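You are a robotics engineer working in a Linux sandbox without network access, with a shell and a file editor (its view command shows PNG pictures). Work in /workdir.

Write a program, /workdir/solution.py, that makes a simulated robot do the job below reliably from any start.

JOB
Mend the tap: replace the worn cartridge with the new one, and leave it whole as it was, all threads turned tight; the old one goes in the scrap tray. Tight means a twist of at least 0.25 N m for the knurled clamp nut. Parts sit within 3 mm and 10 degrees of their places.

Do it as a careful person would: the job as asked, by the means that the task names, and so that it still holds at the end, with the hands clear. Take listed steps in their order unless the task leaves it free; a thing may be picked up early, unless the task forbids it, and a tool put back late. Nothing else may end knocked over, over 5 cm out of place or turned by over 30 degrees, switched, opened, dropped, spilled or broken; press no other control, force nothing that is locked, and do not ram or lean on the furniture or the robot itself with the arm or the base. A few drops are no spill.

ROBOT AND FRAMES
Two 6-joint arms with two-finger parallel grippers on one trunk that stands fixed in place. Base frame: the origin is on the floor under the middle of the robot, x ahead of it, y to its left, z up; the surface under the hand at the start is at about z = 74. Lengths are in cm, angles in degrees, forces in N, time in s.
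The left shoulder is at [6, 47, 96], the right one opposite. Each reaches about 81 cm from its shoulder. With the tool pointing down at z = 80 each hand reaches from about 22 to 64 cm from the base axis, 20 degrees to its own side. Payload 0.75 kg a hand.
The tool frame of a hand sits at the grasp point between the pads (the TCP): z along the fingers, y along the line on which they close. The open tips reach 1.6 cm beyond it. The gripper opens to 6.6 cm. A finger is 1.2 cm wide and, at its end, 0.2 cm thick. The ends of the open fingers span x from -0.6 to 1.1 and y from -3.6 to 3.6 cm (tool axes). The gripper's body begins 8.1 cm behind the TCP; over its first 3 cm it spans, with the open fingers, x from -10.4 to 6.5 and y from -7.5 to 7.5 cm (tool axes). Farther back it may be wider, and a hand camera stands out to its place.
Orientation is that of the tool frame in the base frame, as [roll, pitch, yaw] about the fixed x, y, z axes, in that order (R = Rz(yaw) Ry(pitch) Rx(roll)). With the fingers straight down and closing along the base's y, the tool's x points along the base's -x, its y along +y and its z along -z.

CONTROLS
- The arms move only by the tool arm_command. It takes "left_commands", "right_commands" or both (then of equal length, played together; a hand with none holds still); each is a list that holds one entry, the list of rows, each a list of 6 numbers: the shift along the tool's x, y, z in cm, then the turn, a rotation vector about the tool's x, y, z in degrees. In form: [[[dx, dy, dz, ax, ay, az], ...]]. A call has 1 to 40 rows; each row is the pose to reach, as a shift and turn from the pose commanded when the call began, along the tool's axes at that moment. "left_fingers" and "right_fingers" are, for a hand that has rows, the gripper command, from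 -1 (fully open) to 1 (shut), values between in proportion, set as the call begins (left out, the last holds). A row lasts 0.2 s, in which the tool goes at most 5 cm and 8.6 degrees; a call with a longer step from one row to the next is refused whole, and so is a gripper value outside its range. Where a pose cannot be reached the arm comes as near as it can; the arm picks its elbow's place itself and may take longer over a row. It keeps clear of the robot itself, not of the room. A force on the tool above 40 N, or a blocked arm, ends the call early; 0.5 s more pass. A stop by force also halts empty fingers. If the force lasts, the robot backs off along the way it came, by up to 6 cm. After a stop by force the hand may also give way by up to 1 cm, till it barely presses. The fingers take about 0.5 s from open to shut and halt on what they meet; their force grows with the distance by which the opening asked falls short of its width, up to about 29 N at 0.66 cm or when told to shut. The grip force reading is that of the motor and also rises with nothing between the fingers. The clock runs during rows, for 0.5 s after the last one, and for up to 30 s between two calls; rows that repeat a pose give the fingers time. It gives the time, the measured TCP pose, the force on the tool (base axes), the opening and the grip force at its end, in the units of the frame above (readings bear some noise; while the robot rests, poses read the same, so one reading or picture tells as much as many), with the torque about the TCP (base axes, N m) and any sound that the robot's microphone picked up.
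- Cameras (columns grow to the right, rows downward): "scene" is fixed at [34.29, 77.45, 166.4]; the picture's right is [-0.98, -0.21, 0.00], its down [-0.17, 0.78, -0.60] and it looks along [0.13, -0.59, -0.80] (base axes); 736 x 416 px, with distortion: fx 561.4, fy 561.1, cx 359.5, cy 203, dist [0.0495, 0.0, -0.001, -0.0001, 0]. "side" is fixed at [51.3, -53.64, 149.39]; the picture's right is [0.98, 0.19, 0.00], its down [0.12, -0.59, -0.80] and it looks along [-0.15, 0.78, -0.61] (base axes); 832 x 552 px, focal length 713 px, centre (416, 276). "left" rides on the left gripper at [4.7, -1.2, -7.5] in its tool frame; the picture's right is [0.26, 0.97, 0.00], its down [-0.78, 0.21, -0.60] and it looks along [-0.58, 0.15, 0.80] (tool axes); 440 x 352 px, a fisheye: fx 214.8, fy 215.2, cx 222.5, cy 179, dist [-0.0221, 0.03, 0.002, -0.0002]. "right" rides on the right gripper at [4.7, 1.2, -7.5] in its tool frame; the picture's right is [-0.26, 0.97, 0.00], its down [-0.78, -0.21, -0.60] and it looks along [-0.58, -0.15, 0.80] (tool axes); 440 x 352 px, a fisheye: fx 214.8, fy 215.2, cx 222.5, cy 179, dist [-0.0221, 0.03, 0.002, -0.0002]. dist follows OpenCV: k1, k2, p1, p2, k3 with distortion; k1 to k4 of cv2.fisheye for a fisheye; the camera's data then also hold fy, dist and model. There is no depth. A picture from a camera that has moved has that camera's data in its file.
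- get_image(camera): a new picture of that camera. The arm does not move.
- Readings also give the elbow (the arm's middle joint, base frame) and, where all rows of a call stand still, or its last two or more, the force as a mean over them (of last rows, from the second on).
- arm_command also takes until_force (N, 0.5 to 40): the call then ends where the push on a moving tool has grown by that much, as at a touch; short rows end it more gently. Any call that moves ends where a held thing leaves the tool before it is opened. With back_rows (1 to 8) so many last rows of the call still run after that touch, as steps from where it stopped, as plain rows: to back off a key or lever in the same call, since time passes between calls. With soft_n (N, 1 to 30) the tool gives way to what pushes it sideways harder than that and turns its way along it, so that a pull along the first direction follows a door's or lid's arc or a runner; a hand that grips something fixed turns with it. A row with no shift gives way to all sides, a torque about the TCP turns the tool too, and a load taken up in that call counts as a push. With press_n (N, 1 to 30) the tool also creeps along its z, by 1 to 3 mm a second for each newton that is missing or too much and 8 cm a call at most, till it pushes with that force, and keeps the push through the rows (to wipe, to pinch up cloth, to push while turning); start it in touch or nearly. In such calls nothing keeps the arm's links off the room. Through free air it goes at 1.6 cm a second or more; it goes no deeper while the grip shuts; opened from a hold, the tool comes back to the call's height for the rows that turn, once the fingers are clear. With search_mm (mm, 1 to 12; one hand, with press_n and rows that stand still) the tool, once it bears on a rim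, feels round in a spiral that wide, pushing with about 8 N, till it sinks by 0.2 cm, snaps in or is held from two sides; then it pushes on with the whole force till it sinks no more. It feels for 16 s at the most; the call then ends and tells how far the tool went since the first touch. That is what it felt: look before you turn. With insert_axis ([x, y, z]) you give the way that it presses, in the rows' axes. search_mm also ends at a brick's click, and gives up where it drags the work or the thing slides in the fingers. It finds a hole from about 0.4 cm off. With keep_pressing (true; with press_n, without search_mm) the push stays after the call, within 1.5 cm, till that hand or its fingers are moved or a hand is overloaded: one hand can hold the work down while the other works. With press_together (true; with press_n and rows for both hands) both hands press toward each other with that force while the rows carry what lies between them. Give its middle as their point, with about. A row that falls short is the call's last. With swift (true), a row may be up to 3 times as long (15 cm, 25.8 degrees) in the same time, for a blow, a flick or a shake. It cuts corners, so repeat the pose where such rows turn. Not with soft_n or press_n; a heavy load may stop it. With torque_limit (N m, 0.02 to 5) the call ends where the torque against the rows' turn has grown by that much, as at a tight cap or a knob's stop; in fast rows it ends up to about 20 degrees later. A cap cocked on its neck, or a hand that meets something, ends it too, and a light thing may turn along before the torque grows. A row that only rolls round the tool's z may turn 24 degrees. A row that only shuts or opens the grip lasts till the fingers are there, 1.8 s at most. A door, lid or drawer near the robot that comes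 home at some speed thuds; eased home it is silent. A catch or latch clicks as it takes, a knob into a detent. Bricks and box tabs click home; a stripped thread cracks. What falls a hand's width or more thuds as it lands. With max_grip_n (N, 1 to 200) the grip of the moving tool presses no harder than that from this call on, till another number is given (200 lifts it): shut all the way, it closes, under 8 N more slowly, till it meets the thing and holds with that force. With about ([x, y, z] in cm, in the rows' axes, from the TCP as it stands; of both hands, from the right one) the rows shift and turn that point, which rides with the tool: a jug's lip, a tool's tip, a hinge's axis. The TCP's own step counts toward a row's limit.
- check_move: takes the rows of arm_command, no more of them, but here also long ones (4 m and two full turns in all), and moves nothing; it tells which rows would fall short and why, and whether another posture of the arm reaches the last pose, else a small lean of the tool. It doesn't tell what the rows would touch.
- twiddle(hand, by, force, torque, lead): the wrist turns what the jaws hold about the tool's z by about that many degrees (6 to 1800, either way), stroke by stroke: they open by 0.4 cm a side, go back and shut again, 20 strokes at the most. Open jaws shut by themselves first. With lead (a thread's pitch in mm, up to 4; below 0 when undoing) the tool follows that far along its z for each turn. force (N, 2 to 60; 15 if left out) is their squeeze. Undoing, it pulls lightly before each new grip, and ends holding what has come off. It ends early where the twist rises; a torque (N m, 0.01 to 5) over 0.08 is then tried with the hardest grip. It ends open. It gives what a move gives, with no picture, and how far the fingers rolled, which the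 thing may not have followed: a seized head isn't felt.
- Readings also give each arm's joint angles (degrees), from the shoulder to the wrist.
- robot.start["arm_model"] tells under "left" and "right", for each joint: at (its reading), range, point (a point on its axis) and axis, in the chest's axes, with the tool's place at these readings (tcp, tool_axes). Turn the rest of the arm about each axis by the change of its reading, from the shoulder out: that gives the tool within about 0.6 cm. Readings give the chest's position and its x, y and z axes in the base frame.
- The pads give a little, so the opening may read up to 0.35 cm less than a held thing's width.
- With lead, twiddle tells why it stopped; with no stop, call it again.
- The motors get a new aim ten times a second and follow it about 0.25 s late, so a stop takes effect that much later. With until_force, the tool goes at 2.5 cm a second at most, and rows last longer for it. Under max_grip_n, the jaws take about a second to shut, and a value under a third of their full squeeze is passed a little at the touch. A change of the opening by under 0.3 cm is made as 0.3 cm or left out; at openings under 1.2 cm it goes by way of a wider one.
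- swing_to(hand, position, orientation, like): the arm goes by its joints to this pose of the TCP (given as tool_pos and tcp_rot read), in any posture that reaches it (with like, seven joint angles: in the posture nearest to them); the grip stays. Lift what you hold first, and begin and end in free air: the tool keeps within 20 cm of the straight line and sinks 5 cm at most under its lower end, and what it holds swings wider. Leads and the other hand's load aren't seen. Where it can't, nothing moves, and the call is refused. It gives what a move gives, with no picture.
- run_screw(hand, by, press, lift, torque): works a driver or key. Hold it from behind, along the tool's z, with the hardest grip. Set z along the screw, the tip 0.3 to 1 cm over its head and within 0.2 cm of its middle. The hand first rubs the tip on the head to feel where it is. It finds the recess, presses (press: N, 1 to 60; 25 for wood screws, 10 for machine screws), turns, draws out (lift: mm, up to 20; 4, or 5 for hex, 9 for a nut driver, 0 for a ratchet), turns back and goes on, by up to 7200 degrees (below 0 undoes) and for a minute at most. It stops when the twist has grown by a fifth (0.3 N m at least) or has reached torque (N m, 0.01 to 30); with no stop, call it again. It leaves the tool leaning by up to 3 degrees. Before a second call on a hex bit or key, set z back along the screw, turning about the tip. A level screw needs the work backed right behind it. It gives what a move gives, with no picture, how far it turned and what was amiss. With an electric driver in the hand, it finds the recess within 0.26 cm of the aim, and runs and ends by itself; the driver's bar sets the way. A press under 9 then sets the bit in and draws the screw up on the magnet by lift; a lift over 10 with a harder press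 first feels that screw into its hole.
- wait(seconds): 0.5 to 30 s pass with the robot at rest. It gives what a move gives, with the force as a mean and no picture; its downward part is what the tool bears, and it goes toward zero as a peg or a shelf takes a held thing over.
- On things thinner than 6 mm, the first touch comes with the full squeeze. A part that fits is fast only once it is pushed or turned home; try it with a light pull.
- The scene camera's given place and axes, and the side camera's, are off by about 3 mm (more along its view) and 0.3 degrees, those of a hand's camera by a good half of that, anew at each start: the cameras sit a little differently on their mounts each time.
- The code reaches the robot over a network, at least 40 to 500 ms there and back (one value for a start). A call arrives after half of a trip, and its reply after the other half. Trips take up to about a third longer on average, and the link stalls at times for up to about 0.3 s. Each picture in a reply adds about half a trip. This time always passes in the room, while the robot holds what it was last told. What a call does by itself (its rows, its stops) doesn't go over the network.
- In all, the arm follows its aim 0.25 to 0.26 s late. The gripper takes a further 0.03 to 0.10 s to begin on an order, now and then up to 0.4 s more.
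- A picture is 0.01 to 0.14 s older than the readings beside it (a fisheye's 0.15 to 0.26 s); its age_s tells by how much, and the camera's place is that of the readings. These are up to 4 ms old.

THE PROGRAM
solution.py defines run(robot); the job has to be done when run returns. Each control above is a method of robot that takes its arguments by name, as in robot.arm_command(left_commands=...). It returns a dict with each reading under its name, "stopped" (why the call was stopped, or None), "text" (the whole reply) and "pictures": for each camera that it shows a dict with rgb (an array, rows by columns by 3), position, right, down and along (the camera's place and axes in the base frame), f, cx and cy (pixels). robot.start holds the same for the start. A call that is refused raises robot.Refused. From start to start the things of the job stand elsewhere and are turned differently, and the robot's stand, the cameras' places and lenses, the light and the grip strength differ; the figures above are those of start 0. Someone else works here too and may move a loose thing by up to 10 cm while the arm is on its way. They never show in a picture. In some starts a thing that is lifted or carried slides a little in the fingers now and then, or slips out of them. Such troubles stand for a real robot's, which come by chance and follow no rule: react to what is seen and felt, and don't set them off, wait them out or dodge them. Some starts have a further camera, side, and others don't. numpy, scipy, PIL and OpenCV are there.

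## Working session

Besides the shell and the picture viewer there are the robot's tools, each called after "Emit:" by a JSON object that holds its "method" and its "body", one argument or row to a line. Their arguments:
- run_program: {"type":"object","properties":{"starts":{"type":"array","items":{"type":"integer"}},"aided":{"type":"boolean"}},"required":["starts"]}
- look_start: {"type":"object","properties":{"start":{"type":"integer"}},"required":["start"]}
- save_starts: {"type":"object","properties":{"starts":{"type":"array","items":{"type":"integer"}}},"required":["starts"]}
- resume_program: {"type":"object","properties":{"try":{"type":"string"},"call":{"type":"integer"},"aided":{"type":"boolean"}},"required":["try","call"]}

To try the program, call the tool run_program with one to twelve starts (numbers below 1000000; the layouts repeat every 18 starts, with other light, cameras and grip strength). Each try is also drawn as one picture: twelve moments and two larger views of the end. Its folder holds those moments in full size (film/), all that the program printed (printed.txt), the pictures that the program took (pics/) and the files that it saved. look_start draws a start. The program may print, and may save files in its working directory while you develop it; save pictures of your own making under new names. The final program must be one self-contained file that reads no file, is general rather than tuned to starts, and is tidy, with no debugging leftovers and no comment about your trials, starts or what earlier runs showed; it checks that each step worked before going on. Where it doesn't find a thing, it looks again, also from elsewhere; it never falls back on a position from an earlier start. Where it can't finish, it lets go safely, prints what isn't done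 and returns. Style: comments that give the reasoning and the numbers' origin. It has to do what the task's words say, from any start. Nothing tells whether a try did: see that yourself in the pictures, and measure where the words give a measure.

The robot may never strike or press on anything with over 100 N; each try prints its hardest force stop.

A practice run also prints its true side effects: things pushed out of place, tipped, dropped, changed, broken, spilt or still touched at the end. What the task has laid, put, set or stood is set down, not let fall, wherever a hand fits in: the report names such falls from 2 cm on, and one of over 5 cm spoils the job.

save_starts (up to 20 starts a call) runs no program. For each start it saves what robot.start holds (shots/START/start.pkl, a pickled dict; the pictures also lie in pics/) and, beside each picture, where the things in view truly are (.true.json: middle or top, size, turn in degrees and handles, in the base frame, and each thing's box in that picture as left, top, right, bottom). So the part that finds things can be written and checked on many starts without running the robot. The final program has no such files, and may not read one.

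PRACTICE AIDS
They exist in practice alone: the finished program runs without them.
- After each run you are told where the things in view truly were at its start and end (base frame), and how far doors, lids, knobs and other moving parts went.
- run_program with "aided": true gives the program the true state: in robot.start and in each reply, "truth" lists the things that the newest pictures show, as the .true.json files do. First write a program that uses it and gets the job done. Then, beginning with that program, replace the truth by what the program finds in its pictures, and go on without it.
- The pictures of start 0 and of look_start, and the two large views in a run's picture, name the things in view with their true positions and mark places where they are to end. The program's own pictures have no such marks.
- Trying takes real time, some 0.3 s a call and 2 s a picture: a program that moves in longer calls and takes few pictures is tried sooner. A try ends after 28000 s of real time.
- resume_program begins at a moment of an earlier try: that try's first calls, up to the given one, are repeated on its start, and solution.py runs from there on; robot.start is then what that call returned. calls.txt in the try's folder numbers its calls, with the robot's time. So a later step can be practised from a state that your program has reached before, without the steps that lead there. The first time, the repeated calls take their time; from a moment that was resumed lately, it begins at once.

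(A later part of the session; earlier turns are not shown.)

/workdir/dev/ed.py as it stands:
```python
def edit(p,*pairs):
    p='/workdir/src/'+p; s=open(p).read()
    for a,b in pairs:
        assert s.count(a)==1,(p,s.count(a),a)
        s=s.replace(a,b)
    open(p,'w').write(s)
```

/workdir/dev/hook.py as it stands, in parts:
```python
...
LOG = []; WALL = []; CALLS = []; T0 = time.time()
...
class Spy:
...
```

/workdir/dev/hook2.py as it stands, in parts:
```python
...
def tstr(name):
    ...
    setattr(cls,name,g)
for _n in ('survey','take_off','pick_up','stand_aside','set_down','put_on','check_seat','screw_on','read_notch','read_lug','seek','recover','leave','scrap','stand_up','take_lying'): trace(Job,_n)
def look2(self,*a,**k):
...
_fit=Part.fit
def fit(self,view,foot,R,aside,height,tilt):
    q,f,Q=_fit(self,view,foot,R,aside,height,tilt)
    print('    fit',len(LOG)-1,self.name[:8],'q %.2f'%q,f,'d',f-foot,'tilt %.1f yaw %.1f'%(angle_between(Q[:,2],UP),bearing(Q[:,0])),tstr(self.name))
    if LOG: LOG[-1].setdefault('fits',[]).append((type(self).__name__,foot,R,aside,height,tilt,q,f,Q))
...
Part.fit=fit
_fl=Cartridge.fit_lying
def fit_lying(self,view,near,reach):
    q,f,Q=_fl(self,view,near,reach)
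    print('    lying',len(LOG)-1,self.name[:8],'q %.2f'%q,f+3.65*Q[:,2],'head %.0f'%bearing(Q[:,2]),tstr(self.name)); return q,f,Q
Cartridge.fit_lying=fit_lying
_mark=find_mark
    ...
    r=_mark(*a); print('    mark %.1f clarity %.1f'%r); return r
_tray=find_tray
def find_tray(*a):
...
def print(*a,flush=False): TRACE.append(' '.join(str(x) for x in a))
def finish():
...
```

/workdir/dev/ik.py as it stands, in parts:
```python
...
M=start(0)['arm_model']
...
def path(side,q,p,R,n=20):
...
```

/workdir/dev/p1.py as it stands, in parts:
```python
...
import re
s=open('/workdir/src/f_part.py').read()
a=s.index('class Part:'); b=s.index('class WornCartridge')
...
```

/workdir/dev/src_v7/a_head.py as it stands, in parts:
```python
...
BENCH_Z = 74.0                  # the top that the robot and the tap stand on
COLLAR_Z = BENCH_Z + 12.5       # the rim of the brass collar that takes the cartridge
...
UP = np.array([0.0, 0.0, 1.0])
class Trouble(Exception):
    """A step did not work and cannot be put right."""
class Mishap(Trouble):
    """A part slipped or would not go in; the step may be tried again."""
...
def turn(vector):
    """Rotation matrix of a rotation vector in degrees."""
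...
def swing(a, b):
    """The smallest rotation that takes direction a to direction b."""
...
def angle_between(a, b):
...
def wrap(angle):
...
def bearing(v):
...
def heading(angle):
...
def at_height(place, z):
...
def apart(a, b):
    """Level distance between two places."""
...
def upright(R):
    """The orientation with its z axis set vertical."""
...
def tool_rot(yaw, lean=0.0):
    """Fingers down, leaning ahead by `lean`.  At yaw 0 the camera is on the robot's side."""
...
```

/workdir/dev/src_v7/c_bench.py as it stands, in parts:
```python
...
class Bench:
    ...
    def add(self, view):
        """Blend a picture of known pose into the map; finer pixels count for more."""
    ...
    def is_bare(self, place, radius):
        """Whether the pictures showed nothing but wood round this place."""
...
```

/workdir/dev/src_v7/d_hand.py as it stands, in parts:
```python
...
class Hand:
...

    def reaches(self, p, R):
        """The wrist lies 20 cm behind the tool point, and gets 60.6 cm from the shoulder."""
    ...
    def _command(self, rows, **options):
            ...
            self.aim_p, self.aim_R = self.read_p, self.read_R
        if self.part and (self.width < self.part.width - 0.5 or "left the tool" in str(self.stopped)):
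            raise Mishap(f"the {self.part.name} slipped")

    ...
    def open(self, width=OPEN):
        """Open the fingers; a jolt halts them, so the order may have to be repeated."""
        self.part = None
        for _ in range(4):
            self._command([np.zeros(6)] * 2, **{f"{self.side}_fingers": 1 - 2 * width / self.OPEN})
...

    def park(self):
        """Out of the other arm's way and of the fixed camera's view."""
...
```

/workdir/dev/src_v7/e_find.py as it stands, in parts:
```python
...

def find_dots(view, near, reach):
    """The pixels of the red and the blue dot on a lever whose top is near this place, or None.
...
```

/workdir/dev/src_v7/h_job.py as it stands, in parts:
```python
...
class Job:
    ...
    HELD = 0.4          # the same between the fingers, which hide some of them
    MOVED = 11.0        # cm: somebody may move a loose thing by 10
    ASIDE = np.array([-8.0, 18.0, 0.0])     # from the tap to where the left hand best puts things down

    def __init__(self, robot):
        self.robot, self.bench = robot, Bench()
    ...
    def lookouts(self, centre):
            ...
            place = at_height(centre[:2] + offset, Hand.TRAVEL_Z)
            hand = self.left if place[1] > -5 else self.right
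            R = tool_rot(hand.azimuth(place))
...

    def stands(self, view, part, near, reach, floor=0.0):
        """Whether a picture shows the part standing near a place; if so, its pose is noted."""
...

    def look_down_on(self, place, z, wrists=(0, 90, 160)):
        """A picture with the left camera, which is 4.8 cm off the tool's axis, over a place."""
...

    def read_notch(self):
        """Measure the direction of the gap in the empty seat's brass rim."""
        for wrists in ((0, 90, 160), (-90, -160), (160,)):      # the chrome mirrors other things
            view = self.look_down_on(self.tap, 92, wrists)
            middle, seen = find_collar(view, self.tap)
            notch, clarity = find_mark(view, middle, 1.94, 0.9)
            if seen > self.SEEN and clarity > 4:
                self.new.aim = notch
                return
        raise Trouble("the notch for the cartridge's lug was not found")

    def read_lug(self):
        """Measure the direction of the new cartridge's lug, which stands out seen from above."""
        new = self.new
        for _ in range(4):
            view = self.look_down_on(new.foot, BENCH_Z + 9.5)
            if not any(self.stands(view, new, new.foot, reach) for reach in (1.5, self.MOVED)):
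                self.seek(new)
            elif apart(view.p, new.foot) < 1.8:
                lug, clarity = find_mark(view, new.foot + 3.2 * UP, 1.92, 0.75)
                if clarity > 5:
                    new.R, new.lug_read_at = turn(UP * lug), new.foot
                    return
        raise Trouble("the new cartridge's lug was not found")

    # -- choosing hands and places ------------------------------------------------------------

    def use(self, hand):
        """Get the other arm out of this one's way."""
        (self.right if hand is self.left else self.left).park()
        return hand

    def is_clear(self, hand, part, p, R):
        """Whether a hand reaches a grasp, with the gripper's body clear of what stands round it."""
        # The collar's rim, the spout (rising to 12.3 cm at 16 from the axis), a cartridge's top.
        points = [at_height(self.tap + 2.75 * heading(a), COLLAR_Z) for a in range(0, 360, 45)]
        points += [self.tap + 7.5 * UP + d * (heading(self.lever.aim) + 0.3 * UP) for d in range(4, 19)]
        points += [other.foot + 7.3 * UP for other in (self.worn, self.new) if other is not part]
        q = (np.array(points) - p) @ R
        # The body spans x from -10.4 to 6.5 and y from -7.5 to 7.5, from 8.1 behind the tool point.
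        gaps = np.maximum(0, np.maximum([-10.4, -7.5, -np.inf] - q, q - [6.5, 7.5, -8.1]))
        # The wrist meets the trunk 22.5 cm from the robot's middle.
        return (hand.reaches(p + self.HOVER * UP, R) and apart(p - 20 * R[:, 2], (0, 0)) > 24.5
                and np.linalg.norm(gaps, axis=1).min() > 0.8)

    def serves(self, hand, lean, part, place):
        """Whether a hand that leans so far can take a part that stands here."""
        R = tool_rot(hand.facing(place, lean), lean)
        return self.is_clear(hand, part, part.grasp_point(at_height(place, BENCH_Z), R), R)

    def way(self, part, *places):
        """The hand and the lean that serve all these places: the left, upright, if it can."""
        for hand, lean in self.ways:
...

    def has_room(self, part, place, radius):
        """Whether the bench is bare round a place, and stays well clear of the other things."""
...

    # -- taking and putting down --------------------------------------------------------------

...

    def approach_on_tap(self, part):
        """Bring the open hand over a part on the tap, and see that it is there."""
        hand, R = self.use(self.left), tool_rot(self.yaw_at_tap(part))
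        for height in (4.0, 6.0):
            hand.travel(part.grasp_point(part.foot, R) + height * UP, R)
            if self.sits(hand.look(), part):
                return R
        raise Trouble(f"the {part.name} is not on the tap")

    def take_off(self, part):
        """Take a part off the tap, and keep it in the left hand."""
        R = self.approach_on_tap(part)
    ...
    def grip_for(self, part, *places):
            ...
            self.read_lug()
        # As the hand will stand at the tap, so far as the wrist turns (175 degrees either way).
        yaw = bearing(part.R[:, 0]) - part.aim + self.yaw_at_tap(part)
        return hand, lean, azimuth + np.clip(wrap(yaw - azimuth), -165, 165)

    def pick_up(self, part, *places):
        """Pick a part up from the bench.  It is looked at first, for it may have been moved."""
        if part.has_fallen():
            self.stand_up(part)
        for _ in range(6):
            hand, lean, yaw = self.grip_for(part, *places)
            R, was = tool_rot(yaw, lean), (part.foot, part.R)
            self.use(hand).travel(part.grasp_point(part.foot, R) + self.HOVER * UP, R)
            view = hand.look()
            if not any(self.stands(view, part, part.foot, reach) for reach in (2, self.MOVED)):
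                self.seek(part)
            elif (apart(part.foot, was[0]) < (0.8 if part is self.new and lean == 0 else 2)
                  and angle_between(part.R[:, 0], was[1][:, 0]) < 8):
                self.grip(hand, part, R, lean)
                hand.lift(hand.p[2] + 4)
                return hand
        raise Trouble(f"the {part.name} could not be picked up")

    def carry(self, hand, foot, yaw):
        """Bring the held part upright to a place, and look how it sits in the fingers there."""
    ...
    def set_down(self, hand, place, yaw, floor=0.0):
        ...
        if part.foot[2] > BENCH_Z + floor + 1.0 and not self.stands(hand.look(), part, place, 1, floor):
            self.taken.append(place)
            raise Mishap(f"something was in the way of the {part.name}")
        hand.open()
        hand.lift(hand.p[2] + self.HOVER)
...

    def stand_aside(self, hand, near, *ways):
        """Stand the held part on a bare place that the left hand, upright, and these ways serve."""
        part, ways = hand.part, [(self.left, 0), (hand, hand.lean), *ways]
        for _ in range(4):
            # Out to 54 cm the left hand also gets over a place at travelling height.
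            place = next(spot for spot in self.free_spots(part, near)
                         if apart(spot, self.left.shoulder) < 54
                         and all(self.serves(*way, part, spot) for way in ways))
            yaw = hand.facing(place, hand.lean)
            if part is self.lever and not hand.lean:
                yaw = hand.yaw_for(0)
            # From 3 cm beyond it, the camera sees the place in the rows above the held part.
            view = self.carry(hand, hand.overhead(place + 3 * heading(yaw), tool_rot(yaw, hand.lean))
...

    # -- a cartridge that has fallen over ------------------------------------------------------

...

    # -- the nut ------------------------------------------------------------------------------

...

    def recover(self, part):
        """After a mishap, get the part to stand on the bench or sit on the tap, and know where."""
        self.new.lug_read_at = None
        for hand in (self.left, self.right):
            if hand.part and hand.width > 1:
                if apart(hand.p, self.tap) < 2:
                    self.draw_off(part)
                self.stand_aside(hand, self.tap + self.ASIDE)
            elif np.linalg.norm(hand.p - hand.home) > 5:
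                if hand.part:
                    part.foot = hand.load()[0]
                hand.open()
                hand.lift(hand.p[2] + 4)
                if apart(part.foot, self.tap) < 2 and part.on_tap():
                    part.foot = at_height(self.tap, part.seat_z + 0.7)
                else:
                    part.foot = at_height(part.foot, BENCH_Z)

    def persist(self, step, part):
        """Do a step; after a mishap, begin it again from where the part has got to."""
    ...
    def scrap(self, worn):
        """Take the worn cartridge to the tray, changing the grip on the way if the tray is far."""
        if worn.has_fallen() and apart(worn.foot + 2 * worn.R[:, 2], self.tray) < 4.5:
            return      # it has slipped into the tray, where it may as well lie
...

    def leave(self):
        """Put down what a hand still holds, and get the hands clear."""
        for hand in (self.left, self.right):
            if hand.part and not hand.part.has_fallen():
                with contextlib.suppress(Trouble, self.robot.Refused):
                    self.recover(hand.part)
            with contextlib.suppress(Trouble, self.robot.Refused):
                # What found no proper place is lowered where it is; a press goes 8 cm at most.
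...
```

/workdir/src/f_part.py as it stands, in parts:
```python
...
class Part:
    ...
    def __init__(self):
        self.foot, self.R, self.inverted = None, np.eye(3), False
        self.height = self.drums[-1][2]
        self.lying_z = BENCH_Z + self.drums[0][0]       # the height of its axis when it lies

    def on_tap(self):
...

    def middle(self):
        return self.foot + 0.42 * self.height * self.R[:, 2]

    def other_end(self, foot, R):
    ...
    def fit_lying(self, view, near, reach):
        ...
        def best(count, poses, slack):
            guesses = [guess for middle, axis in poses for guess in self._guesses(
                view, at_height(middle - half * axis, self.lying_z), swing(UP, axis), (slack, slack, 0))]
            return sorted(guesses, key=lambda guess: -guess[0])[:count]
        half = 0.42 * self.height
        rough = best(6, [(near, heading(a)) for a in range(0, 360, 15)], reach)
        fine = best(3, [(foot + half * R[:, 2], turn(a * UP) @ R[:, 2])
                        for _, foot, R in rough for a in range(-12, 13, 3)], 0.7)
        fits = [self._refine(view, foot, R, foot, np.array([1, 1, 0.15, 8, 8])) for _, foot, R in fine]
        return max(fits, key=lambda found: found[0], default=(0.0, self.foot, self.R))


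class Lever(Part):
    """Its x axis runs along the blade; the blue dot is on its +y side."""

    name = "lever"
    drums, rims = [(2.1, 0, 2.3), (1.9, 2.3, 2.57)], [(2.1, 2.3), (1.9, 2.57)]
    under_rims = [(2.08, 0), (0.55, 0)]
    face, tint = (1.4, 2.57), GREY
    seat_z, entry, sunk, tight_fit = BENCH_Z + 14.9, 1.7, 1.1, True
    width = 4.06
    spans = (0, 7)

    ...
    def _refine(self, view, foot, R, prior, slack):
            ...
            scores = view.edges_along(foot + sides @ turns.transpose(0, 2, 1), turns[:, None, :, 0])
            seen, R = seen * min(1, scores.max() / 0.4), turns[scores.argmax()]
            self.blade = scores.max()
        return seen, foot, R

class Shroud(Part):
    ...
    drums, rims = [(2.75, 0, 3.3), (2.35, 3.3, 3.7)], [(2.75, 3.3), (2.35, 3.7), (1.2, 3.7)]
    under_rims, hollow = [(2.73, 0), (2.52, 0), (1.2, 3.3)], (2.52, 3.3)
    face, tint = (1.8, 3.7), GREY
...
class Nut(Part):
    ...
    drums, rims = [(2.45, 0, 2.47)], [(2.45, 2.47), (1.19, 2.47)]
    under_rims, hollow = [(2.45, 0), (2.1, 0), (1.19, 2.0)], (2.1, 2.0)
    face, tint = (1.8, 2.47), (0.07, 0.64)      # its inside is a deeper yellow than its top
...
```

View /workdir/v/a.png

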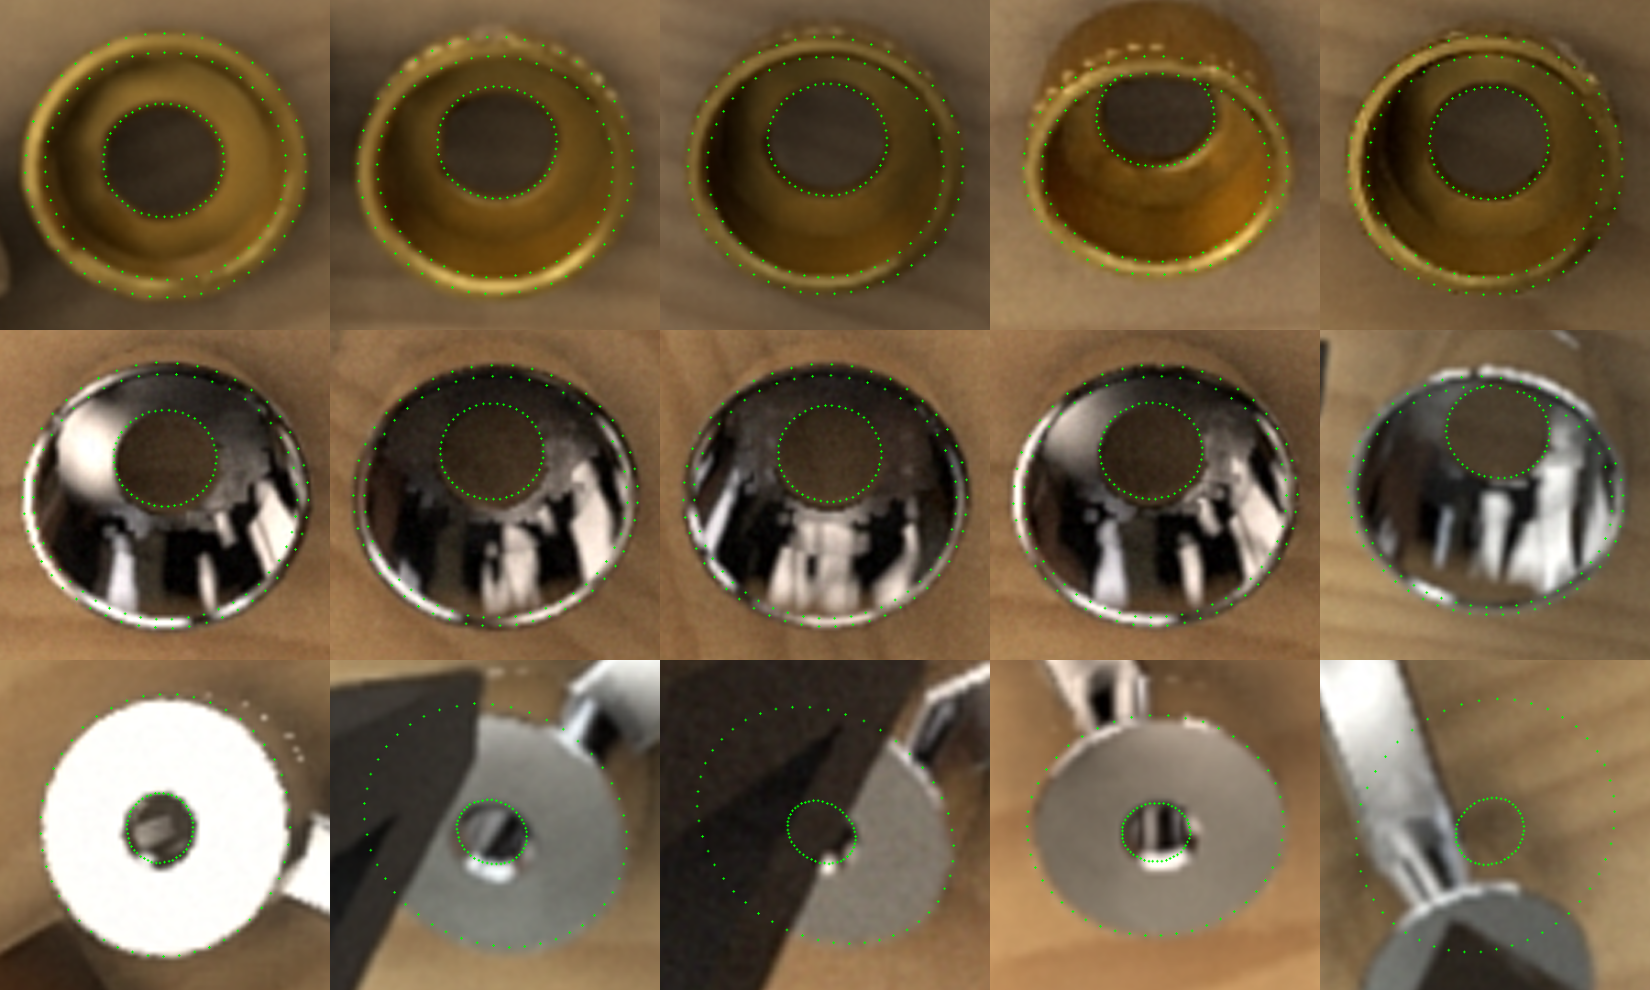

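```bash
cd /workdir/dev && python3 - <<'EOF'
from ed import edit
edit('f_part.py',('under_rims = [(2.08, 0), (0.55, 0)]','under_rims = [(2.08, 0), (0.6, 0)]'),
('[(2.73, 0), (2.52, 0), (1.2, 3.3)], (2.52, 3.3)','[(2.73, 0), (2.52, 0), (1.2, 2.7)], (2.52, 2.7)'),
('[(2.45, 0), (2.1, 0), (1.19, 2.0)], (2.1, 2.0)','[(2.47, 0), (2.18, 0), (1.25, 2.2)], (2.18, 2.2)'),
('''            seen, R = seen * min(1, scores.max() / 0.4), turns[scores.argmax()]
            self.blade = scores.max()
''','''            dots = find_dots(view, foot, 0.3)
            seen, R = seen * min(1, scores.max() / 0.4) * (dots is None), turns[scores.argmax()]
'''))
EOF
grep -l lying.pkl t*.py; ls /workdir/runs/*/log.pkl | sed 's/.*runs.//; s/_start.*//' | uniq -c | tr '\n' ' '; OMP_NUM_THREADS=1 python3 t55.py > t55.txt; awk '{k=$1" "$2" "(substr($4,2)+0>22?"far":"near"); n[k]++; s[k]=s[k]" "$6"/"$8"/"$10} END{for(k in n) print k,n[k]":",s[k]}' t55.txt | sed 's/0\././g' | sort; grep "lever 180" t55.txt | awk '{print $3,$8,$(NF-4),$NF}' | tr '\n' ';'; python3 -c "
import pickle; L=pickle.load(open('lying.pkl','rb')); print(len(L),type(L[0]),[type(x) for x in L[0]] if not isinstance(L[0],dict) else L[0].keys())"
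```

```text
t35.py
t37.py
      1 002       1 003       1 004       3 005       1 006       1 007       1 008       1 009       1 011       1 012       1 013       1 014       1 015       1 016       1 017       1 018       1 019       1 020       1 021       1 022       1 023       1 024       3 025       4 026      12 027      12 028       4 029       6 030       6 031       6 032       6 033      12 036       5 038       4 040      12 041 lever 0 far 14:  .54/.00/.00 .71/.00/.00 .62/.00/.00 .70/.00/.00 .27/.00/.00 .73/.00/.00 .72/.00/.00 .69/.00/.00 .70/.00/.00 .70/.00/.00 .71/.00/.00 .75/.00/.00 .75/.00/.00 .72/.00/.00
lever 180 far 24:  .00/.91/.00 .00/.91/.00 .00/.97/.00 .00/.90/.00 .00/.85/.00 .00/.93/.00 .00/.89/.00 .00/.89/.00 .00/.91/.00 .00/.79/.00 .00/.85/.00 .27/.00/.00 .00/.85/.00 .00/1.00/.00 .00/.92/.00 .00/.99/.00 .00/.86/.00 .00/.98/.00 .00/.83/.00 .00/.89/.00 .17/.88/.00 .00/1.00/.00 .00/.84/.00 .00/1.00/.00
lever 180 near 20:  .11/.94/.00 .18/.96/.00 .11/.96/.00 .00/.67/.00 .00/.53/.00 .00/.83/.00 .00/.42/.00 .00/.48/.00 .00/.51/.00 .31/.48/.00 .00/.50/.00 .00/.82/.00 .00/.83/.00 .00/.89/.00 .00/.86/.00 .00/.79/.00 .00/.37/.00 .00/.46/.00 .00/.58/.00 .00/.54/.00
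lever 90 far 2:  .00/.49/.00 .48/.56/.00
nut 0 far 6:  1.00/.52/.00 .99/.44/.45 1.00/.52/.46 1.00/.54/.55 .99/.56/.51 1.00/.51/.52
nut 134 far 4:  .62/.52/.00 .52/.48/.61 .57/.47/.00 .62/.54/.00
nut 134 near 4:  .55/.50/.75 .53/.50/.56 .49/.51/.00 .44/.47/.45
nut 180 far 16:  .57/.71/.55 .86/.97/.58 .93/.95/.46 .78/.92/.00 .77/.83/.61 .83/.86/.55 .75/.78/.60 .84/.96/.00 .84/.90/.00 .91/.95/.00 .83/.88/.00 .89/.84/.00 .71/.80/.59 .76/.99/.56 .84/.90/.64 .85/.90/.67
nut 180 near 16:  .60/.84/.45 .46/.90/.48 .46/.82/.52 .59/.81/.43 .69/.84/.53 .45/.76/.00 .51/.76/.00 .51/.75/.52 .48/.81/.50 .52/.89/.48 .51/.87/.00 .54/.76/.00 .51/.70/.52 .51/.80/.65 .55/.80/.49 .53/.75/.50
shroud 0 far 9:  .81/.49/.48 .79/.49/.52 .88/.00/.56 .91/.52/.53 .77/.52/.50 .81/.45/.52 .77/.51/.50 .78/.51/.58 .84/.51/.64
shroud 180 far 8:  .62/.67/.64 .55/.83/.67 .60/.69/.50 .59/.67/.54 .65/.77/.44 .60/.76/.53 .53/.76/.60 .60/.76/.52
shroud 180 near 8:  .57/.88/.60 .57/.76/.55 .56/.74/.57 .54/.81/.55 .49/.76/.49 .48/.67/.59 .56/.84/.46 .60/.92/.48
shroud 90 far 16:  .61/.67/.86 .52/.54/.75 .48/.54/.47 .44/.46/.67 .60/.62/.74 .42/.41/.45 .45/.40/.41 .41/.37/.47 .49/.46/.63 .45/.53/.65 .55/.48/.83 .52/.51/.82 .55/.57/.60 .52/.53/.60 .52/.43/.63 .46/.47/.53
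shroud 90 near 12:  .33/.38/.70 .30/.33/.82 .33/.41/.78 .37/.39/.67 .46/.43/.87 .37/.34/.87 .40/.40/.90 .40/.41/.83 .47/.39/.83 .40/.42/.89 .44/.37/.81 .43/.52/.84
1/11 0.94 38 128.0;1/12 0.96 38 128.0;1/13 0.96 38 128.0;10/11 0.67 130 -140.0;10/12 0.53 130 -140.0;10/13 0.83 130 -140.0;10/14 0.42 -56 -140.0;3/14 0.48 -40 -126.0;3/15 0.51 144 -126.0;3/16 0.48 -78 -126.0;3/17 0.50 150 -126.0;5/11 0.82 -0 91.0;6/14 0.83 -176 -87.0;6/15 0.89 -176 -87.0;6/16 0.86 -176 -87.0;6/17 0.79 -176 -87.0;62/18 0.37 -14 -91.0;62/19 0.46 -180 -91.0;62/20 0.58 -180 -91.0;62/21 0.54 -180 -91.0;1/7 0.91 38 128.0;1/8 0.91 38 128.0;1/9 0.97 38 128.0;1/10 0.90 38 128.0;10/7 0.85 130 -140.0;10/8 0.93 130 -140.0;10/9 0.89 130 -140.0;10/10 0.89 130 -140.0;3/10 0.91 144 -126.0;3/11 0.79 144 -126.0;3/12 0.85 144 -126.0;3/13 0.00 -88 -126.0;5/7 0.85 0 91.0;5/8 1.00 -0 91.0;5/9 0.92 -0 91.0;5/10 0.99 -0 91.0;6/10 0.86 -176 -87.0;6/11 0.98 -176 -87.0;6/12 0.83 -176 -87.0;6/13 0.89 -176 -87.0;62/14 0.88 -180 -91.0;62/15 1.00 180 -91.0;62/16 0.84 178 -91.0;62/17 1.00 180 -91.0;394 <class 'tuple'> [<class 'str'>, <class 'int'>, <class 'str'>, <class 'bool'>, <class 'numpy.ndarray'>, <class 'float'>, <class 'dict'>]
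```

```bash
cd /workdir/dev && cat > p2.py <<'EOF'
from ed import edit
# ---- parts
edit('f_part.py',('''        return max(fits, key=lambda found: found[0], default=(0.0, self.foot, self.R))
''','''        return max(fits, key=lambda found: found[0], default=(0.0, self.foot, self.R))

    def identify(self, view, near, reach):
        """As fit, for the part on the bench any way up; also gives whether it is upside-down."""
        near = at_height(near, BENCH_Z)
        fits = [(*self.fit(view, near, np.eye(3), reach, 0.15, 1.5, inverted), inverted)
                for inverted in ((False, True) if self.under_rims else (False,))]
        if self.waist:
            fits.append((*self.fit_lying(view, near, reach), False))
        return max(fits, key=lambda found: found[0])
'''),('''    def middle(self):
        return self.foot + 0.42 * self.height * self.R[:, 2]
''','''    def middle(self):
        return self.foot + self.half * self.R[:, 2]
'''),('''        self.height = self.drums[-1][2]
''','''        self.height = self.drums[-1][2]
        self.half = 0.42 * self.height                  # from its foot to the middle of its bulk
'''),('''        half = 0.42 * self.height
        rough''','''        rough'''),('''            guesses = [guess for middle, axis in poses for guess in self._guesses(
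                view, at_height(middle - half * axis, self.lying_z), swing(UP, axis), (slack, slack, 0))]
''','''            starts = [(at_height(middle - self.half * axis, self.lying_z), swing(UP, axis))
                      for middle, axis in poses]
            guesses = [g for start in starts for g in self._guesses(view, *start, (slack, slack, 0))]
'''),('foot + half * R[:, 2], turn','foot + self.half * R[:, 2], turn'),('spans = (0, 7)','spans = (0, 3.6, 7)'))
edit('e_find.py',('''def find_dots(''','''def find_changes(before, after):
    """Where two pictures of the fixed camera show a small thing more on the bench; the clearest first."""
    cell = 0.5
    grid = level_grid([48, 15], BENCH_Z + 1.5, 60, cell)
    change = np.linalg.norm(after.sample(after.tint() - before.tint(), grid) * [2, 1, 1], axis=2)
    change = np.minimum(change, 0.5) * colour_map(before, is_wood, grid)
    # The arms and their shadows change wide areas, a part some 4 cm only.
    score = blur(change, 1.2 / cell) - 1.5 * blur(change, 5 / cell)
    peaks = (score == cv2.dilate(score, disc(5 / cell))) & (score > 0.02)
    peaks &= np.abs(grid[..., 0] - 46) < 29
    return grid[peaks][np.argsort(-score[peaks])]


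def find_dots('''))
# ---- hand
edit('d_hand.py',('''    def reaches(self, p, R):''','''    def yaws(self, place, lean):
        """That yaw, and others all round for where it does not do."""
        yaw, azimuth = self.facing(place, lean), self.azimuth(place)
        others = [yaw + side * off for off in range(30, 151, 30) for side in (1, -1)]
        return [yaw] + [y for y in others if lean <= 20 or 25 < abs(wrap(y - azimuth)) < 165]

    def reaches(self, p, R):'''),
('''        if self.part and (self.width < self.part.width - 0.5 or "left the tool" in str(self.stopped)):
''','''        if self.grasp and (self.width < self.part.width - 0.5 or "left the tool" in str(self.stopped)):
            self.part.foot, self.grasp = self.load()[0], None
'''),('''        self.part = None
        for _ in range(4):''','''        self.part = self.grasp = None
        for _ in range(4):'''),
('''    def park(self):''','''    def hold_out(self, p, yaw, direction):
        """Go to a place with the fingers down, at this yaw, and raise them till they point level."""
        self.travel(p, tool_rot(yaw))
        self.aim_at(p, swing(-UP, heading(direction)) @ tool_rot(yaw))

    def withdraw(self):
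        """If the fingers point level, back off along them and point them down again."""
        if self.R[2, 2] > -0.3:
            self.nudge(-8 * self.R[:, 2])
            self.aim_at(self.p, swing(self.R[:, 2], -UP) @ self.R)

    def let_go(self):
        """Open and back off; what still hangs in the fingers is lowered first, 8 cm a press."""
        self.grasp = None
        if self.part and self.shut(self.part.squeeze) > 0.5:
            self.withdraw()
            for _ in range(3):
                self.press(3, 6.0)
        if self.width < self.OPEN - 0.3:
            self.open()
        self.withdraw()
        self.lift(self.p[2] + 4)

    def park(self):'''))
# ---- job
s=open('/workdir/src/h_job.py').read()
def between(a,b,new):
    global s
    i=s.index(a); j=s.index(b,i); s=s[:i]+new+s[j:]
between('    def stands(self','    def look_down_on','''    def is_taken(self, place, part):
        """Whether another part is at this place: two cannot be in one."""
        return any(apart(place, other.foot) < 3 for other in self.parts if other is not part)

    def stands(self, view, part, near, reach, floor=0.0):
        """Whether a picture shows the part standing near a place; if so, its pose is noted."""
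        near = at_height(near, BENCH_Z + floor)
        seen, foot, R = part.fit(view, near, upright(part.R), reach, 0.15, 1.5)
        # Over a wide area chance fits score up to 0.65.
        if seen <= (self.SEEN if reach < 3 else 0.66) or self.is_taken(foot, part):
            return False
        # Seen aslant, a cartridge that lies is much like one that stands.
        if part.matt and seen < self.SURE and part.fit_lying(view, near, reach + 3)[0] > seen:
            return False
        part.foot, part.R = foot, upright(R)
        return True

    def sits(self, view, part, slack=1):
        """Whether a picture shows the part on the tap; if so, its pose is noted."""
        seen, foot, R = part.fit(view, at_height(self.tap, part.foot[2]), upright(part.R),
                                 0.3 * slack, 1.2 * slack, 2 * slack)
        if seen > self.SEEN:
            part.foot, part.R = foot, upright(R)
        return seen > self.SEEN

''')
between('    def read_notch','    # -- choosing hands','''    def read_notch(self):
        """Measure the direction of the gap in the empty seat's brass rim.

        Glare can hide much of the brass, so pictures from several sides that agree count together.
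        """
        readings = []
        for wrists in ((0, 90, 160), (-90, -160), (160,), (90, 160), (-160,)):
            view = self.look_down_on(self.tap, 92, wrists)
            middle, seen = find_collar(view, self.tap)
            if seen > 0.3:
                readings.append(find_mark(view, middle, 1.94, 0.9))
                alike = [(clarity, notch) for notch, clarity in readings
                         if abs(wrap(notch - readings[-1][0])) < 5]
                if np.prod([clarity for clarity, _ in alike]) > 4:
                    self.new.aim = max(alike)[1]
                    return
        raise Trouble("the notch for the cartridge's lug was not found")

    def find_again(self, view, part, reach):
        """Note where a picture shows a part that was left standing; somebody may have moved it."""
        if not any(self.stands(view, part, part.foot, slack) for slack in (reach, self.MOVED)):
            raise Mishap(f"the {part.name} does not stand where it was")

    def read_lug(self):
        """Measure the direction of the new cartridge's lug, which stands out seen from above."""
        new = self.new
        for wrists in [(0, 90, 160)] * 2 + [(-90, -160), (90, 160), (160,)]:
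            view = self.look_down_on(new.foot, BENCH_Z + 9.5, wrists)
            self.find_again(view, new, 1.5)
            if apart(view.p, new.foot) < 1.8:
                lug, clarity = find_mark(view, new.foot + 3.2 * UP, 1.92, 0.75)
                if clarity > 5:
                    new.R, new.lug_read_at = turn(UP * lug), new.foot
                    return
        raise Trouble("the new cartridge's lug was not found")

''')
between('    def is_clear','    def serves','''    def is_clear(self, hand, part, p, R):
        """Whether a hand reaches a pose from above, clear of the bench and of what stands tall."""
        # The tap's rims, the spout (rising to 12.3 cm at 16 from the axis), a cartridge's top.
        rims = [(2.75, COLLAR_Z)] + [(radius, other.seat_z + top) for other in self.parts
                                     if other.on_tap() and other is not part
                                     for radius, _, top in other.drums]
        points = [at_height(self.tap + r * heading(a), z) for r, z in rims for a in range(0, 360, 45)]
        points += [self.tap + 7.5 * UP + d * (heading(self.lever.aim) + 0.3 * UP) for d in range(4, 19)]
        points += [other.foot + 7.3 * UP for other in (self.worn, self.new) if other is not part]
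        q = (np.array(points)[:, None] - np.outer(range(0, 13, 2), UP) - p) @ R
        # The body spans x from -10.4 to 6.5 and y from -7.5 to 7.5, from 8.1 behind the tool point.
        body, fingers = ([-10.4, -7.5, -np.inf], [6.5, 7.5, -8.1]), ([-1, -5, -8.1], [1.5, 5, 1.6])
        gap = min(np.linalg.norm(np.maximum(0, np.maximum(low - q, q - high)), axis=2).min()
                  for low, high in (body, fingers))
        lowest = min((p + R @ [x, y, -8.1])[2] for x in (-10.4, 6.5) for y in (-7.5, 7.5))
        # The wrist meets the trunk 22.5 cm from the robot's middle.
        return (hand.reaches(p + self.HOVER * UP, R) and apart(p - 20 * R[:, 2], (0, 0)) > 24.5
                and min(gap, lowest - BENCH_Z) > 0.8)

''')
between('    def has_room','    # -- taking and putting','''    def others(self, part):
        """The places that the other parts take up on the bench."""
        return [other.middle() + span * other.R[:, 0] for other in self.parts if other is not part
                for span in other.spans if not other.on_tap()]

    def has_room(self, part, place, radius):
        """Whether the bench is bare round a place, and stays well clear of the other things."""
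        return (apart(place, self.tray) > radius + 7 and self.bench.is_bare(place, radius)
                and all(apart(place, other) > radius + 4.5 for other in self.others(part) + self.taken))

    def is_handy(self, part, place, blade, slack=0.0):
        """Whether the left hand, upright, can take a part here at any yaw; `blade` is its x axis.

        Out to 54 cm it also gets over the place at travelling height.  The gripper's body stands
        out by 12.8 cm, the tap's by 2.75.
        """
        return (24 - slack < apart(place, self.left.shoulder) < 54 + slack
                and apart(place, self.tap) > 16 - slack
                and all(self.has_room(part, place + span * blade, 5 - span / 3 - slack)
                        for span in part.spans))

    def spots(self, part, near):
        """Places all over the bench, the nearest first."""
        places = [np.array([x, y, BENCH_Z]) for x in range(28, 60, 2) for y in range(-36, 64, 2)]
        yield from sorted(places, key=lambda place: apart(place, near))
        raise Trouble(f"there is no room for the {part.name}")

''')
between('    def approach_on_tap','    def take_off','''    def approach_on_tap(self, part):
        """Bring the open hand over a part on the tap, and see that it is there."""
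        hand, R = self.use(self.left), tool_rot(self.yaw_at_tap(part))
        for height, slack in ((4.0, 1), (6.0, 1), (7.0, 2)):
            hand.travel(part.grasp_point(part.foot, R) + height * UP, R)
            if self.sits(hand.look(), part, slack):
                return R
        part.foot = self.tap
        raise Mishap(f"the {part.name} is not on the tap")

''')
between('        # As the hand will stand at the tap','    def carry(','''        # As the hand will stand at the tap, so far as the wrist turns (175 degrees either way).
        # A lever that is to be turned over is gripped along its blade; the other hand grips across.
        yaw = bearing(part.R[:, 0]) - part.aim + self.yaw_at_tap(part) + 90 * part.inverted
        return hand, lean, azimuth + np.clip(wrap(yaw - azimuth), -165, 165)

    def pick_up(self, part, *places, cramped=False):
        """Pick a part up from the bench.  It is looked at first, for it may have been moved."""
        for _ in range(6):
            hand, lean, yaw = self.cramped_grip(part) if cramped else self.grip_for(part, *places)
            R, was = tool_rot(yaw, lean), (part.foot, part.R)
            self.use(hand).travel(part.grasp_point(part.foot, R) + self.HOVER * UP, R)
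            self.find_again(hand.look(), part, 2)
            if (apart(part.foot, was[0]) < (0.8 if cramped or part is self.new and lean == 0 else 2)
                    and angle_between(part.R[:, 0], was[1][:, 0]) < 8):
                self.grip(hand, part, R, lean)
                hand.lift(hand.p[2] + 4)
                return hand
        raise Trouble(f"the {part.name} could not be picked up")

''')
between('    def stand_aside','            # From 3 cm beyond','''    def stand_aside(self, hand, near, *ways):
        """Stand the held part on a bare place that the left hand, upright, and these ways serve."""
        part, ways = hand.part, [(self.left, 0), (hand, hand.lean), *ways]
        tried = 0
        for place in self.spots(part, near):
            yaw = hand.facing(place, hand.lean)
            if part is self.lever and (hand, hand.lean) == (self.left, 0):
                yaw = hand.yaw_for(0)
            if not (self.is_handy(part, place, tool_rot(yaw, hand.lean) @ hand.grasp[1][:, 0])
                    and all(self.serves(*way, part, place) for way in ways)):
                continue
''')
s=s.replace('''        tried = 0
''','').replace('''            self.taken.append(place)
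        raise Trouble(f"there is no room for the {part.name}")
''','''            self.taken.append(place)
''')
between('    # -- a cartridge that has fallen over','    # -- the nut','''    # -- a part that has fallen ---------------------------------------------------------------

    def peer_at(self, place, part):
        """A picture of a place on the bench: from close by, or else from travelling height."""
        for distance, (hand, lean) in itertools.product((9, 14, 21), self.ways):
            R = tool_rot(hand.facing(place, lean), lean)
            p = at_height(place, BENCH_Z + 1) - distance * R[:, 2]
            if self.is_clear(hand, part, p - self.HOVER * UP * (distance > 20), R):
                self.use(hand).travel(p, R)
                return hand.look()
        return None

    def clues(self, part):
        """Where a lost part may be: where it was, where the bench has changed, and all round."""
        was = part.middle()
        yield was
        changes = find_changes(self.scene, self.overview())
        yield from [place for place in changes if apart(place, self.tap) > 4
                    and all(apart(place, other) > 2.5 for other in self.others(part))][:4]
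        for view, middle in self.lookouts(was):
            seen, foot, _, _ = part.identify(view, middle, self.MOVED)
            if seen > 0.6 and not self.is_taken(foot, part):
                yield foot

    def seek(self, part):
        """Find a part on the bench, whichever way up.  Only a picture aimed at it counts."""
        found = []
        for place in self.clues(part):
            for reach in (6, 2.5, 2.5):
                view = self.peer_at(place, part)
                seen, foot, R, inverted = part.identify(view, place, reach) if view else [0] * 4
                if seen < self.SEEN - 0.1 or self.is_taken(foot, part):
                    break
                aimed_at, place = place, foot + part.half * R[:, 2]
                if apart(place, aimed_at) < 1.5:
                    found.append((seen, foot, R, inverted))
                    break
            if found and found[-1][0] > self.SURE:
                break
        seen, *pose = max(found, key=lambda fit: fit[0], default=[0])
        if seen < self.SEEN + 0.05:
            raise Trouble(f"the {part.name} was not found")
        part.foot, part.R, part.inverted = pose

    def roomiest(self, part, grasps):
        """Of some clear grasps (hand, p, R, ...), the first with the most room for the fingertips.

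        What the map does not show as wood is taken to be as high as the tap's block, 3 cm.
        """
        def room(grasp):
            _, p, R, *_ = grasp
            tips = p + np.r_[Hand.FINGERTIP, Hand.FINGERTIP * [1, -1, 1]] @ R.T
            return sum((tip[2] > BENCH_Z + 3.2 or self.bench.is_bare(tip, 0.5))
                       and all(apart(tip, thing) > 2.7 for thing in things) for tip in tips)
        things = self.others(part) + [part.foot + span * part.R[:, 0] for span in part.spans[1:]]
        clear = [grasp for grasp in grasps if self.is_clear(grasp[0], part, *grasp[1:3])]
        if not clear:
            raise Trouble(f"the {part.name} has fallen out of reach")
        return max(clear, key=room)

    def cramped_grip(self, part):
        """The hand, lean and yaw for a part that may stand close to something."""
        ways = [(hand, tool_rot(yaw, lean), lean, yaw)
                for hand, lean in self.ways for yaw in hand.yaws(part.foot, lean)]
        hand, _, _, lean, yaw = self.roomiest(
            part, [(hand, part.grasp_point(part.foot, R), R, *rest) for hand, R, *rest in ways])
        return hand, lean, yaw

    def take_lying(self, hand, part, fingers, side):
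        """Grip a lying part across its axis, and lift it."""
        for reach in (6, 2):
            p, R = part.grasp_across(fingers, side)
            self.use(hand).travel(p + self.HOVER * UP, R)
            seen, foot, lie = part.fit_lying(hand.look(), part.middle(), reach)
            if seen < self.SEEN or angle_between(lie[:, 2], part.R[:, 2]) > 30:
                raise Mishap(f"the {part.name} has moved")
            part.foot, part.R = foot, lie
        # Wide open, the lower of two leaning fingers would meet the bench.
        hand.open(min(part.width + 2.3, hand.OPEN))
        if not hand.descend(*part.grasp_across(fingers, side)):
            hand.relax()
            raise Mishap(f"something was in the way to the {part.name}")
        if not part.width - 0.35 < hand.shut() < 2 * part.drums[0][0] + 0.5:
            raise Mishap(f"the {part.name} was not gripped")
        hand.hold(part)
        hand.lift(hand.p[2] + 4)

    def stand_up(self, part):
        """Stand a part that lies on its side on its foot again.

        So near the bench the hand cannot turn from upright to level, but it can from 35 degrees
        one way to 55 the other.  For that the part is first laid where the gripper's body has
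        room behind it, pointing 45 degrees off the arm's line, clear of the wrist's dead point.
        """
        self.bench.add(self.overview())     # where it stood before, the bench is bare now
        ways = [(hand, tool_rot(yaw, lean)[:, 2], np.sign(heading(hand.azimuth(part.foot)) @ part.R[:, 2]))
                for hand, lean in self.ways for yaw in hand.yaws(part.foot, lean)]
        hand, _, _, fingers, side = self.roomiest(
            part, [(hand, *part.grasp_across(*way), *way) for hand, *way in ways])
        self.take_lying(hand, part, fingers, side)
        hand.lean = 0

        def laying(place, yaw):
            foot = at_height(place + part.waist * heading(yaw), part.lying_z + 2)
            return hand.carrying_to(foot, yaw + 180 * (side > 0), -heading(yaw))

        def suits(raiser, place, yaw):
            return (self.is_clear(raiser, part, place + 1.5 * UP, tool_rot(yaw + 180, -35))
                    and self.is_clear(raiser, part, place + (part.waist + 0.5) * UP, tool_rot(yaw, 55))
                    and self.is_clear(hand, part, *laying(place, yaw))
                    and self.has_room(part, place - 8 * heading(yaw), 7))
        raiser, place, yaw = next((raiser, place, raiser.azimuth(place) + off)
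                                  for place in self.spots(part, part.foot)
                                  if apart(place, self.tap) > 16 and self.has_room(part, place, 5)
                                  for raiser in (self.left, self.right) for off in (-45, 45)
                                  if suits(raiser, place, raiser.azimuth(place) + off))
        hand.travel(*laying(place, yaw))
        self.lower(hand, part.lying_z)
        hand.open(min(part.width + 2.3, hand.OPEN))
        hand.lift(hand.p[2] + 4)
        hand.open()
        self.take_lying(raiser, part, tool_rot(yaw, 35)[:, 2], 1)
        raiser.lean = 55
        raiser.travel(*raiser.carrying_to(place + 2.5 * UP, yaw))
        self.lower(raiser, BENCH_Z)
        part.foot, part.R = at_height(part.foot, BENCH_Z), upright(part.R)
        raiser.open()
        raiser.lift(raiser.p[2] + self.HOVER)

    def turn_over(self, part):
        """The left hand holds a part out level, and the right takes it by its other end.

        The left's fingers close level and the right's upright, so they pass each other.  The two
        hands meet at 20 degrees: leaning so, the right then reaches a place that the left does too.
        """
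        giver, taker, lean = self.pick_up(part), self.right, 20
        giver.hold_out(self.MEETING, 90 + lean / 2, lean / 2 - 90)
        taker.hold_out(self.MEETING + [-2, -13, 3], -lean / 2, 90 - lean / 2)
        foot, R = part.other_end(*giver.load())
        level, axis, inverted = taker.R, heading(lean / 2 - 90), not part.inverted

        def grasp(gap):
            tool = swing(axis, R[:, 2]) @ level
            return foot + (gap + (2.9 if inverted and part is self.lever else 2.1 if part is self.lever else part.grip) - 0.8) * R[:, 2] - tool @ PADS, tool
        # The bench is out of sight, so the part is measured anew from ever nearer.  It is fitted
        # in a frame in which it stands upright.
        for gap, slack in ((8, 2.5), (5, 1), (3.5, 0.6)):
            for _ in range(2):
                taker.correct(*grasp(gap))
            view, frame = taker.look(), swing(R[:, 2], UP)
            view.tint()
            seen, at, lie = part.fit(view.placed(frame @ (view.p - foot), frame @ view.R),
                                     np.zeros(3), frame @ R, slack, slack / 2, 3 * slack, inverted)
            if seen < self.HELD:
                raise Mishap(f"the right hand does not see the {part.name}")
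            foot, R = foot + frame.T @ at, frame.T @ lie
        for gap in (2.8, 2.1, 1.4, 0.7, 0, 0):
            taker.correct(*grasp(gap))
        if abs(taker.shut(part.squeeze) - part.width) > 0.3:
            raise Mishap(f"the right hand did not get hold of the {part.name}")
        giver.open()
        part.foot, part.R, part.inverted, taker.lean = foot, R, inverted, lean
        taker.hold(part)
        for hand in (giver, taker):
            hand.withdraw()
        self.stand_aside(self.use(taker), self.MEETING)

    def retrieve(self, part):
        """Find a part that may have fallen, and get it to stand upright on a handy place."""
        for _ in range(6):
            self.seek(part)
            if part is self.worn and apart(part.middle(), self.tray) < 4:
                return
            if part.lies():
                self.stand_up(part)
            elif not self.is_handy(part, part.foot, part.R[:, 0], slack=1):
                self.stand_aside(self.pick_up(part, cramped=True), self.tap + self.ASIDE)
            elif part.inverted:
                self.turn_over(part)
            else:
                return
        raise Trouble(f"the {part.name} could not be set upright")

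''')
between('    def recover(','    def persist(','''    def recover(self, part):
        """After a mishap, get the part to stand on the bench or sit on the tap, and know where."""
        self.new.lug_read_at = None
        for hand in sorted((self.left, self.right), key=lambda hand: bool(hand.grasp)):
            if hand.grasp and angle_between(hand.R[:, 2], -hand.load()[1][:, 2]) < 60:
                hand.withdraw()
                if apart(hand.p, self.tap) < 2:
                    self.draw_off(part)
                self.stand_aside(self.use(hand), self.tap + self.ASIDE)
            elif np.linalg.norm(hand.p - hand.home) > 5:
                hand.let_go()
        if apart(part.foot, self.tap) < 2 and part.on_tap():
            part.foot = at_height(self.tap, part.seat_z + 0.7)
        else:
            part.foot = at_height(part.foot, BENCH_Z)
            self.retrieve(part)

''')
between('        if worn.has_fallen()','        hand = self.left if','''        if apart(worn.middle(), self.tray) < 4:
            return      # it has slipped into the tray, where it may as well lie
''')
between('    def leave(','\n\ndef run','''    def leave(self):
        """Put down what a hand still holds, and get the hands clear."""
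        for hand in sorted((self.left, self.right), key=lambda hand: bool(hand.part)):
            for act in (hand.let_go, hand.park):
                with contextlib.suppress(Trouble, self.robot.Refused):
                    act()
''')
s=s.replace('''    MOVED = 11.0 ''','''    SURE = 0.7          # the share that no chance fit gets
    MOVED = 11.0 ''').replace('''best puts things down
''','''best puts things down
    MEETING = np.array([35.0, 0.0, 98.0])   # where the hands meet: midway, short of the tap
''')
open('/workdir/src/h_job.py','w').write(s)
EOF
python3 p2.py && python3 - <<'EOF'
s=open('/workdir/dev/hook2.py').read()
s=s.replace("'stand_up','take_lying')","'stand_up','take_lying','turn_over','retrieve')")
s=s.replace("def fit(self,view,foot,R,aside,height,tilt):\n    q,f,Q=_fit(self,view,foot,R,aside,height,tilt)","def fit(self,view,foot,R,aside,height,tilt,inverted=None):\n    q,f,Q=_fit(self,view,foot,R,aside,height,tilt,inverted)")
s=s.replace("print('    fit',len(LOG)-1,self.name[:8],","print('    fit',len(LOG)-1,self.name[:8]+('-INV' if (self.inverted if inverted is None else inverted) else ''),")
s=s.replace("_fl=Cartridge.fit_lying","_fl=Part.fit_lying").replace("Cartridge.fit_lying=","Part.fit_lying=").replace("f+3.65*Q[:,2]","f+self.height/2*Q[:,2]")
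s=s.replace("_tray=find_tray","""_chg=find_changes
def find_changes(a,b):
    r=_chg(a,b); print('    changes',[tuple(int(x) for x in p[:2]) for p in r[:8]]); return r
_tray=find_tray""")
open('/workdir/dev/hook2.py','w').write(s)
EOF
cat > hook9.py <<'EOF'


# practice only: pass each part between the hands twice
def flips(J):
    global STEPS
    J.survey()
    for part in (J.lever,J.shroud,J.nut):
        J.persist(J.remove,part); STEPS=True
        try: J.turn_over(part)
        except Mishap as e: print('MISHAP',e)
        STEPS=False; J.persist(J.recover,part); print('DONE',part.name,tstr(part.name))
def run(robot):
    J=Job(Spy(robot))
    try: flips(J)
    except Trouble as e: print('ENDED',e); J.leave()
    finally: finish()
EOF
./mk.sh hook.py hook2.py hook9.py; python3 - <<'EOF'
from ik import *
for side,yaw,d,p in (('left',100,-80,[35,0,98]),('right',-10,80,[33,-13,101])):
    p=np.array(p,float); sh=np.array([6,47 if side=='left' else -47,96.]); q=np.array(M[side]['at']); q,*_=path(side,q,p,tool_rot(bearing(p-sh))); q,*_=path(side,q,p,tool_rot(yaw)); print(side,q.round())
    R=swing(-UP,heading(d))@tool_rot(yaw)
    for p2,R2 in ((p,R),(np.array([35,0,98.]),R),(np.array([35,0,98.])-8*R[:,2],R),(np.array([35,0,98.])-8*R[:,2],tool_rot(yaw))):
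        q,big,lo,hi=path(side,q,p2,R2,30); print('  ',q.round(),'step %.0f'%big,lo[4:].round(),hi[4:].round())
EOF
```

```text
2150 ../solution.py
left [ 58.  46.   0.  34.   0. 100. 158.]
   [ 47.  25.   0. 115. 139.  57.  25.] step 10 [ 1. 26. 25.] [139.  94. 158.]
   [ 47.  25.   0. 115. 139.  57.  25.] step 0 [139.  57.  25.] [139.  57.  25.]
   [ 39.  17.   0. 130. 134.  65.  24.] step 1 [134.  57.  24.] [139.  65.  25.]
   [ 55.  25.   0.  70.   0.  85. 155.] step 9 [ 0. 31. 26.] [132.  85. 155.]
right [52. 15. -0. 80.  0. 85. 61.]
   [ 31.   7.  -0. 136. 125.  67. -61.] step 7 [  2.  38. -61.] [125.  82.  61.]
   [ 47.  25.  -0. 115. 139.  57. -65.] step 1 [126.  57. -65.] [139.  66. -61.]
   [ 39.  17.  -0. 130. 134.  65. -66.] step 1 [134.  57. -66.] [139.  65. -65.]
   [55. 25. -0. 70.  0. 85. 65.] step 9 [  0.  31. -64.] [131.  85.  65.]
```

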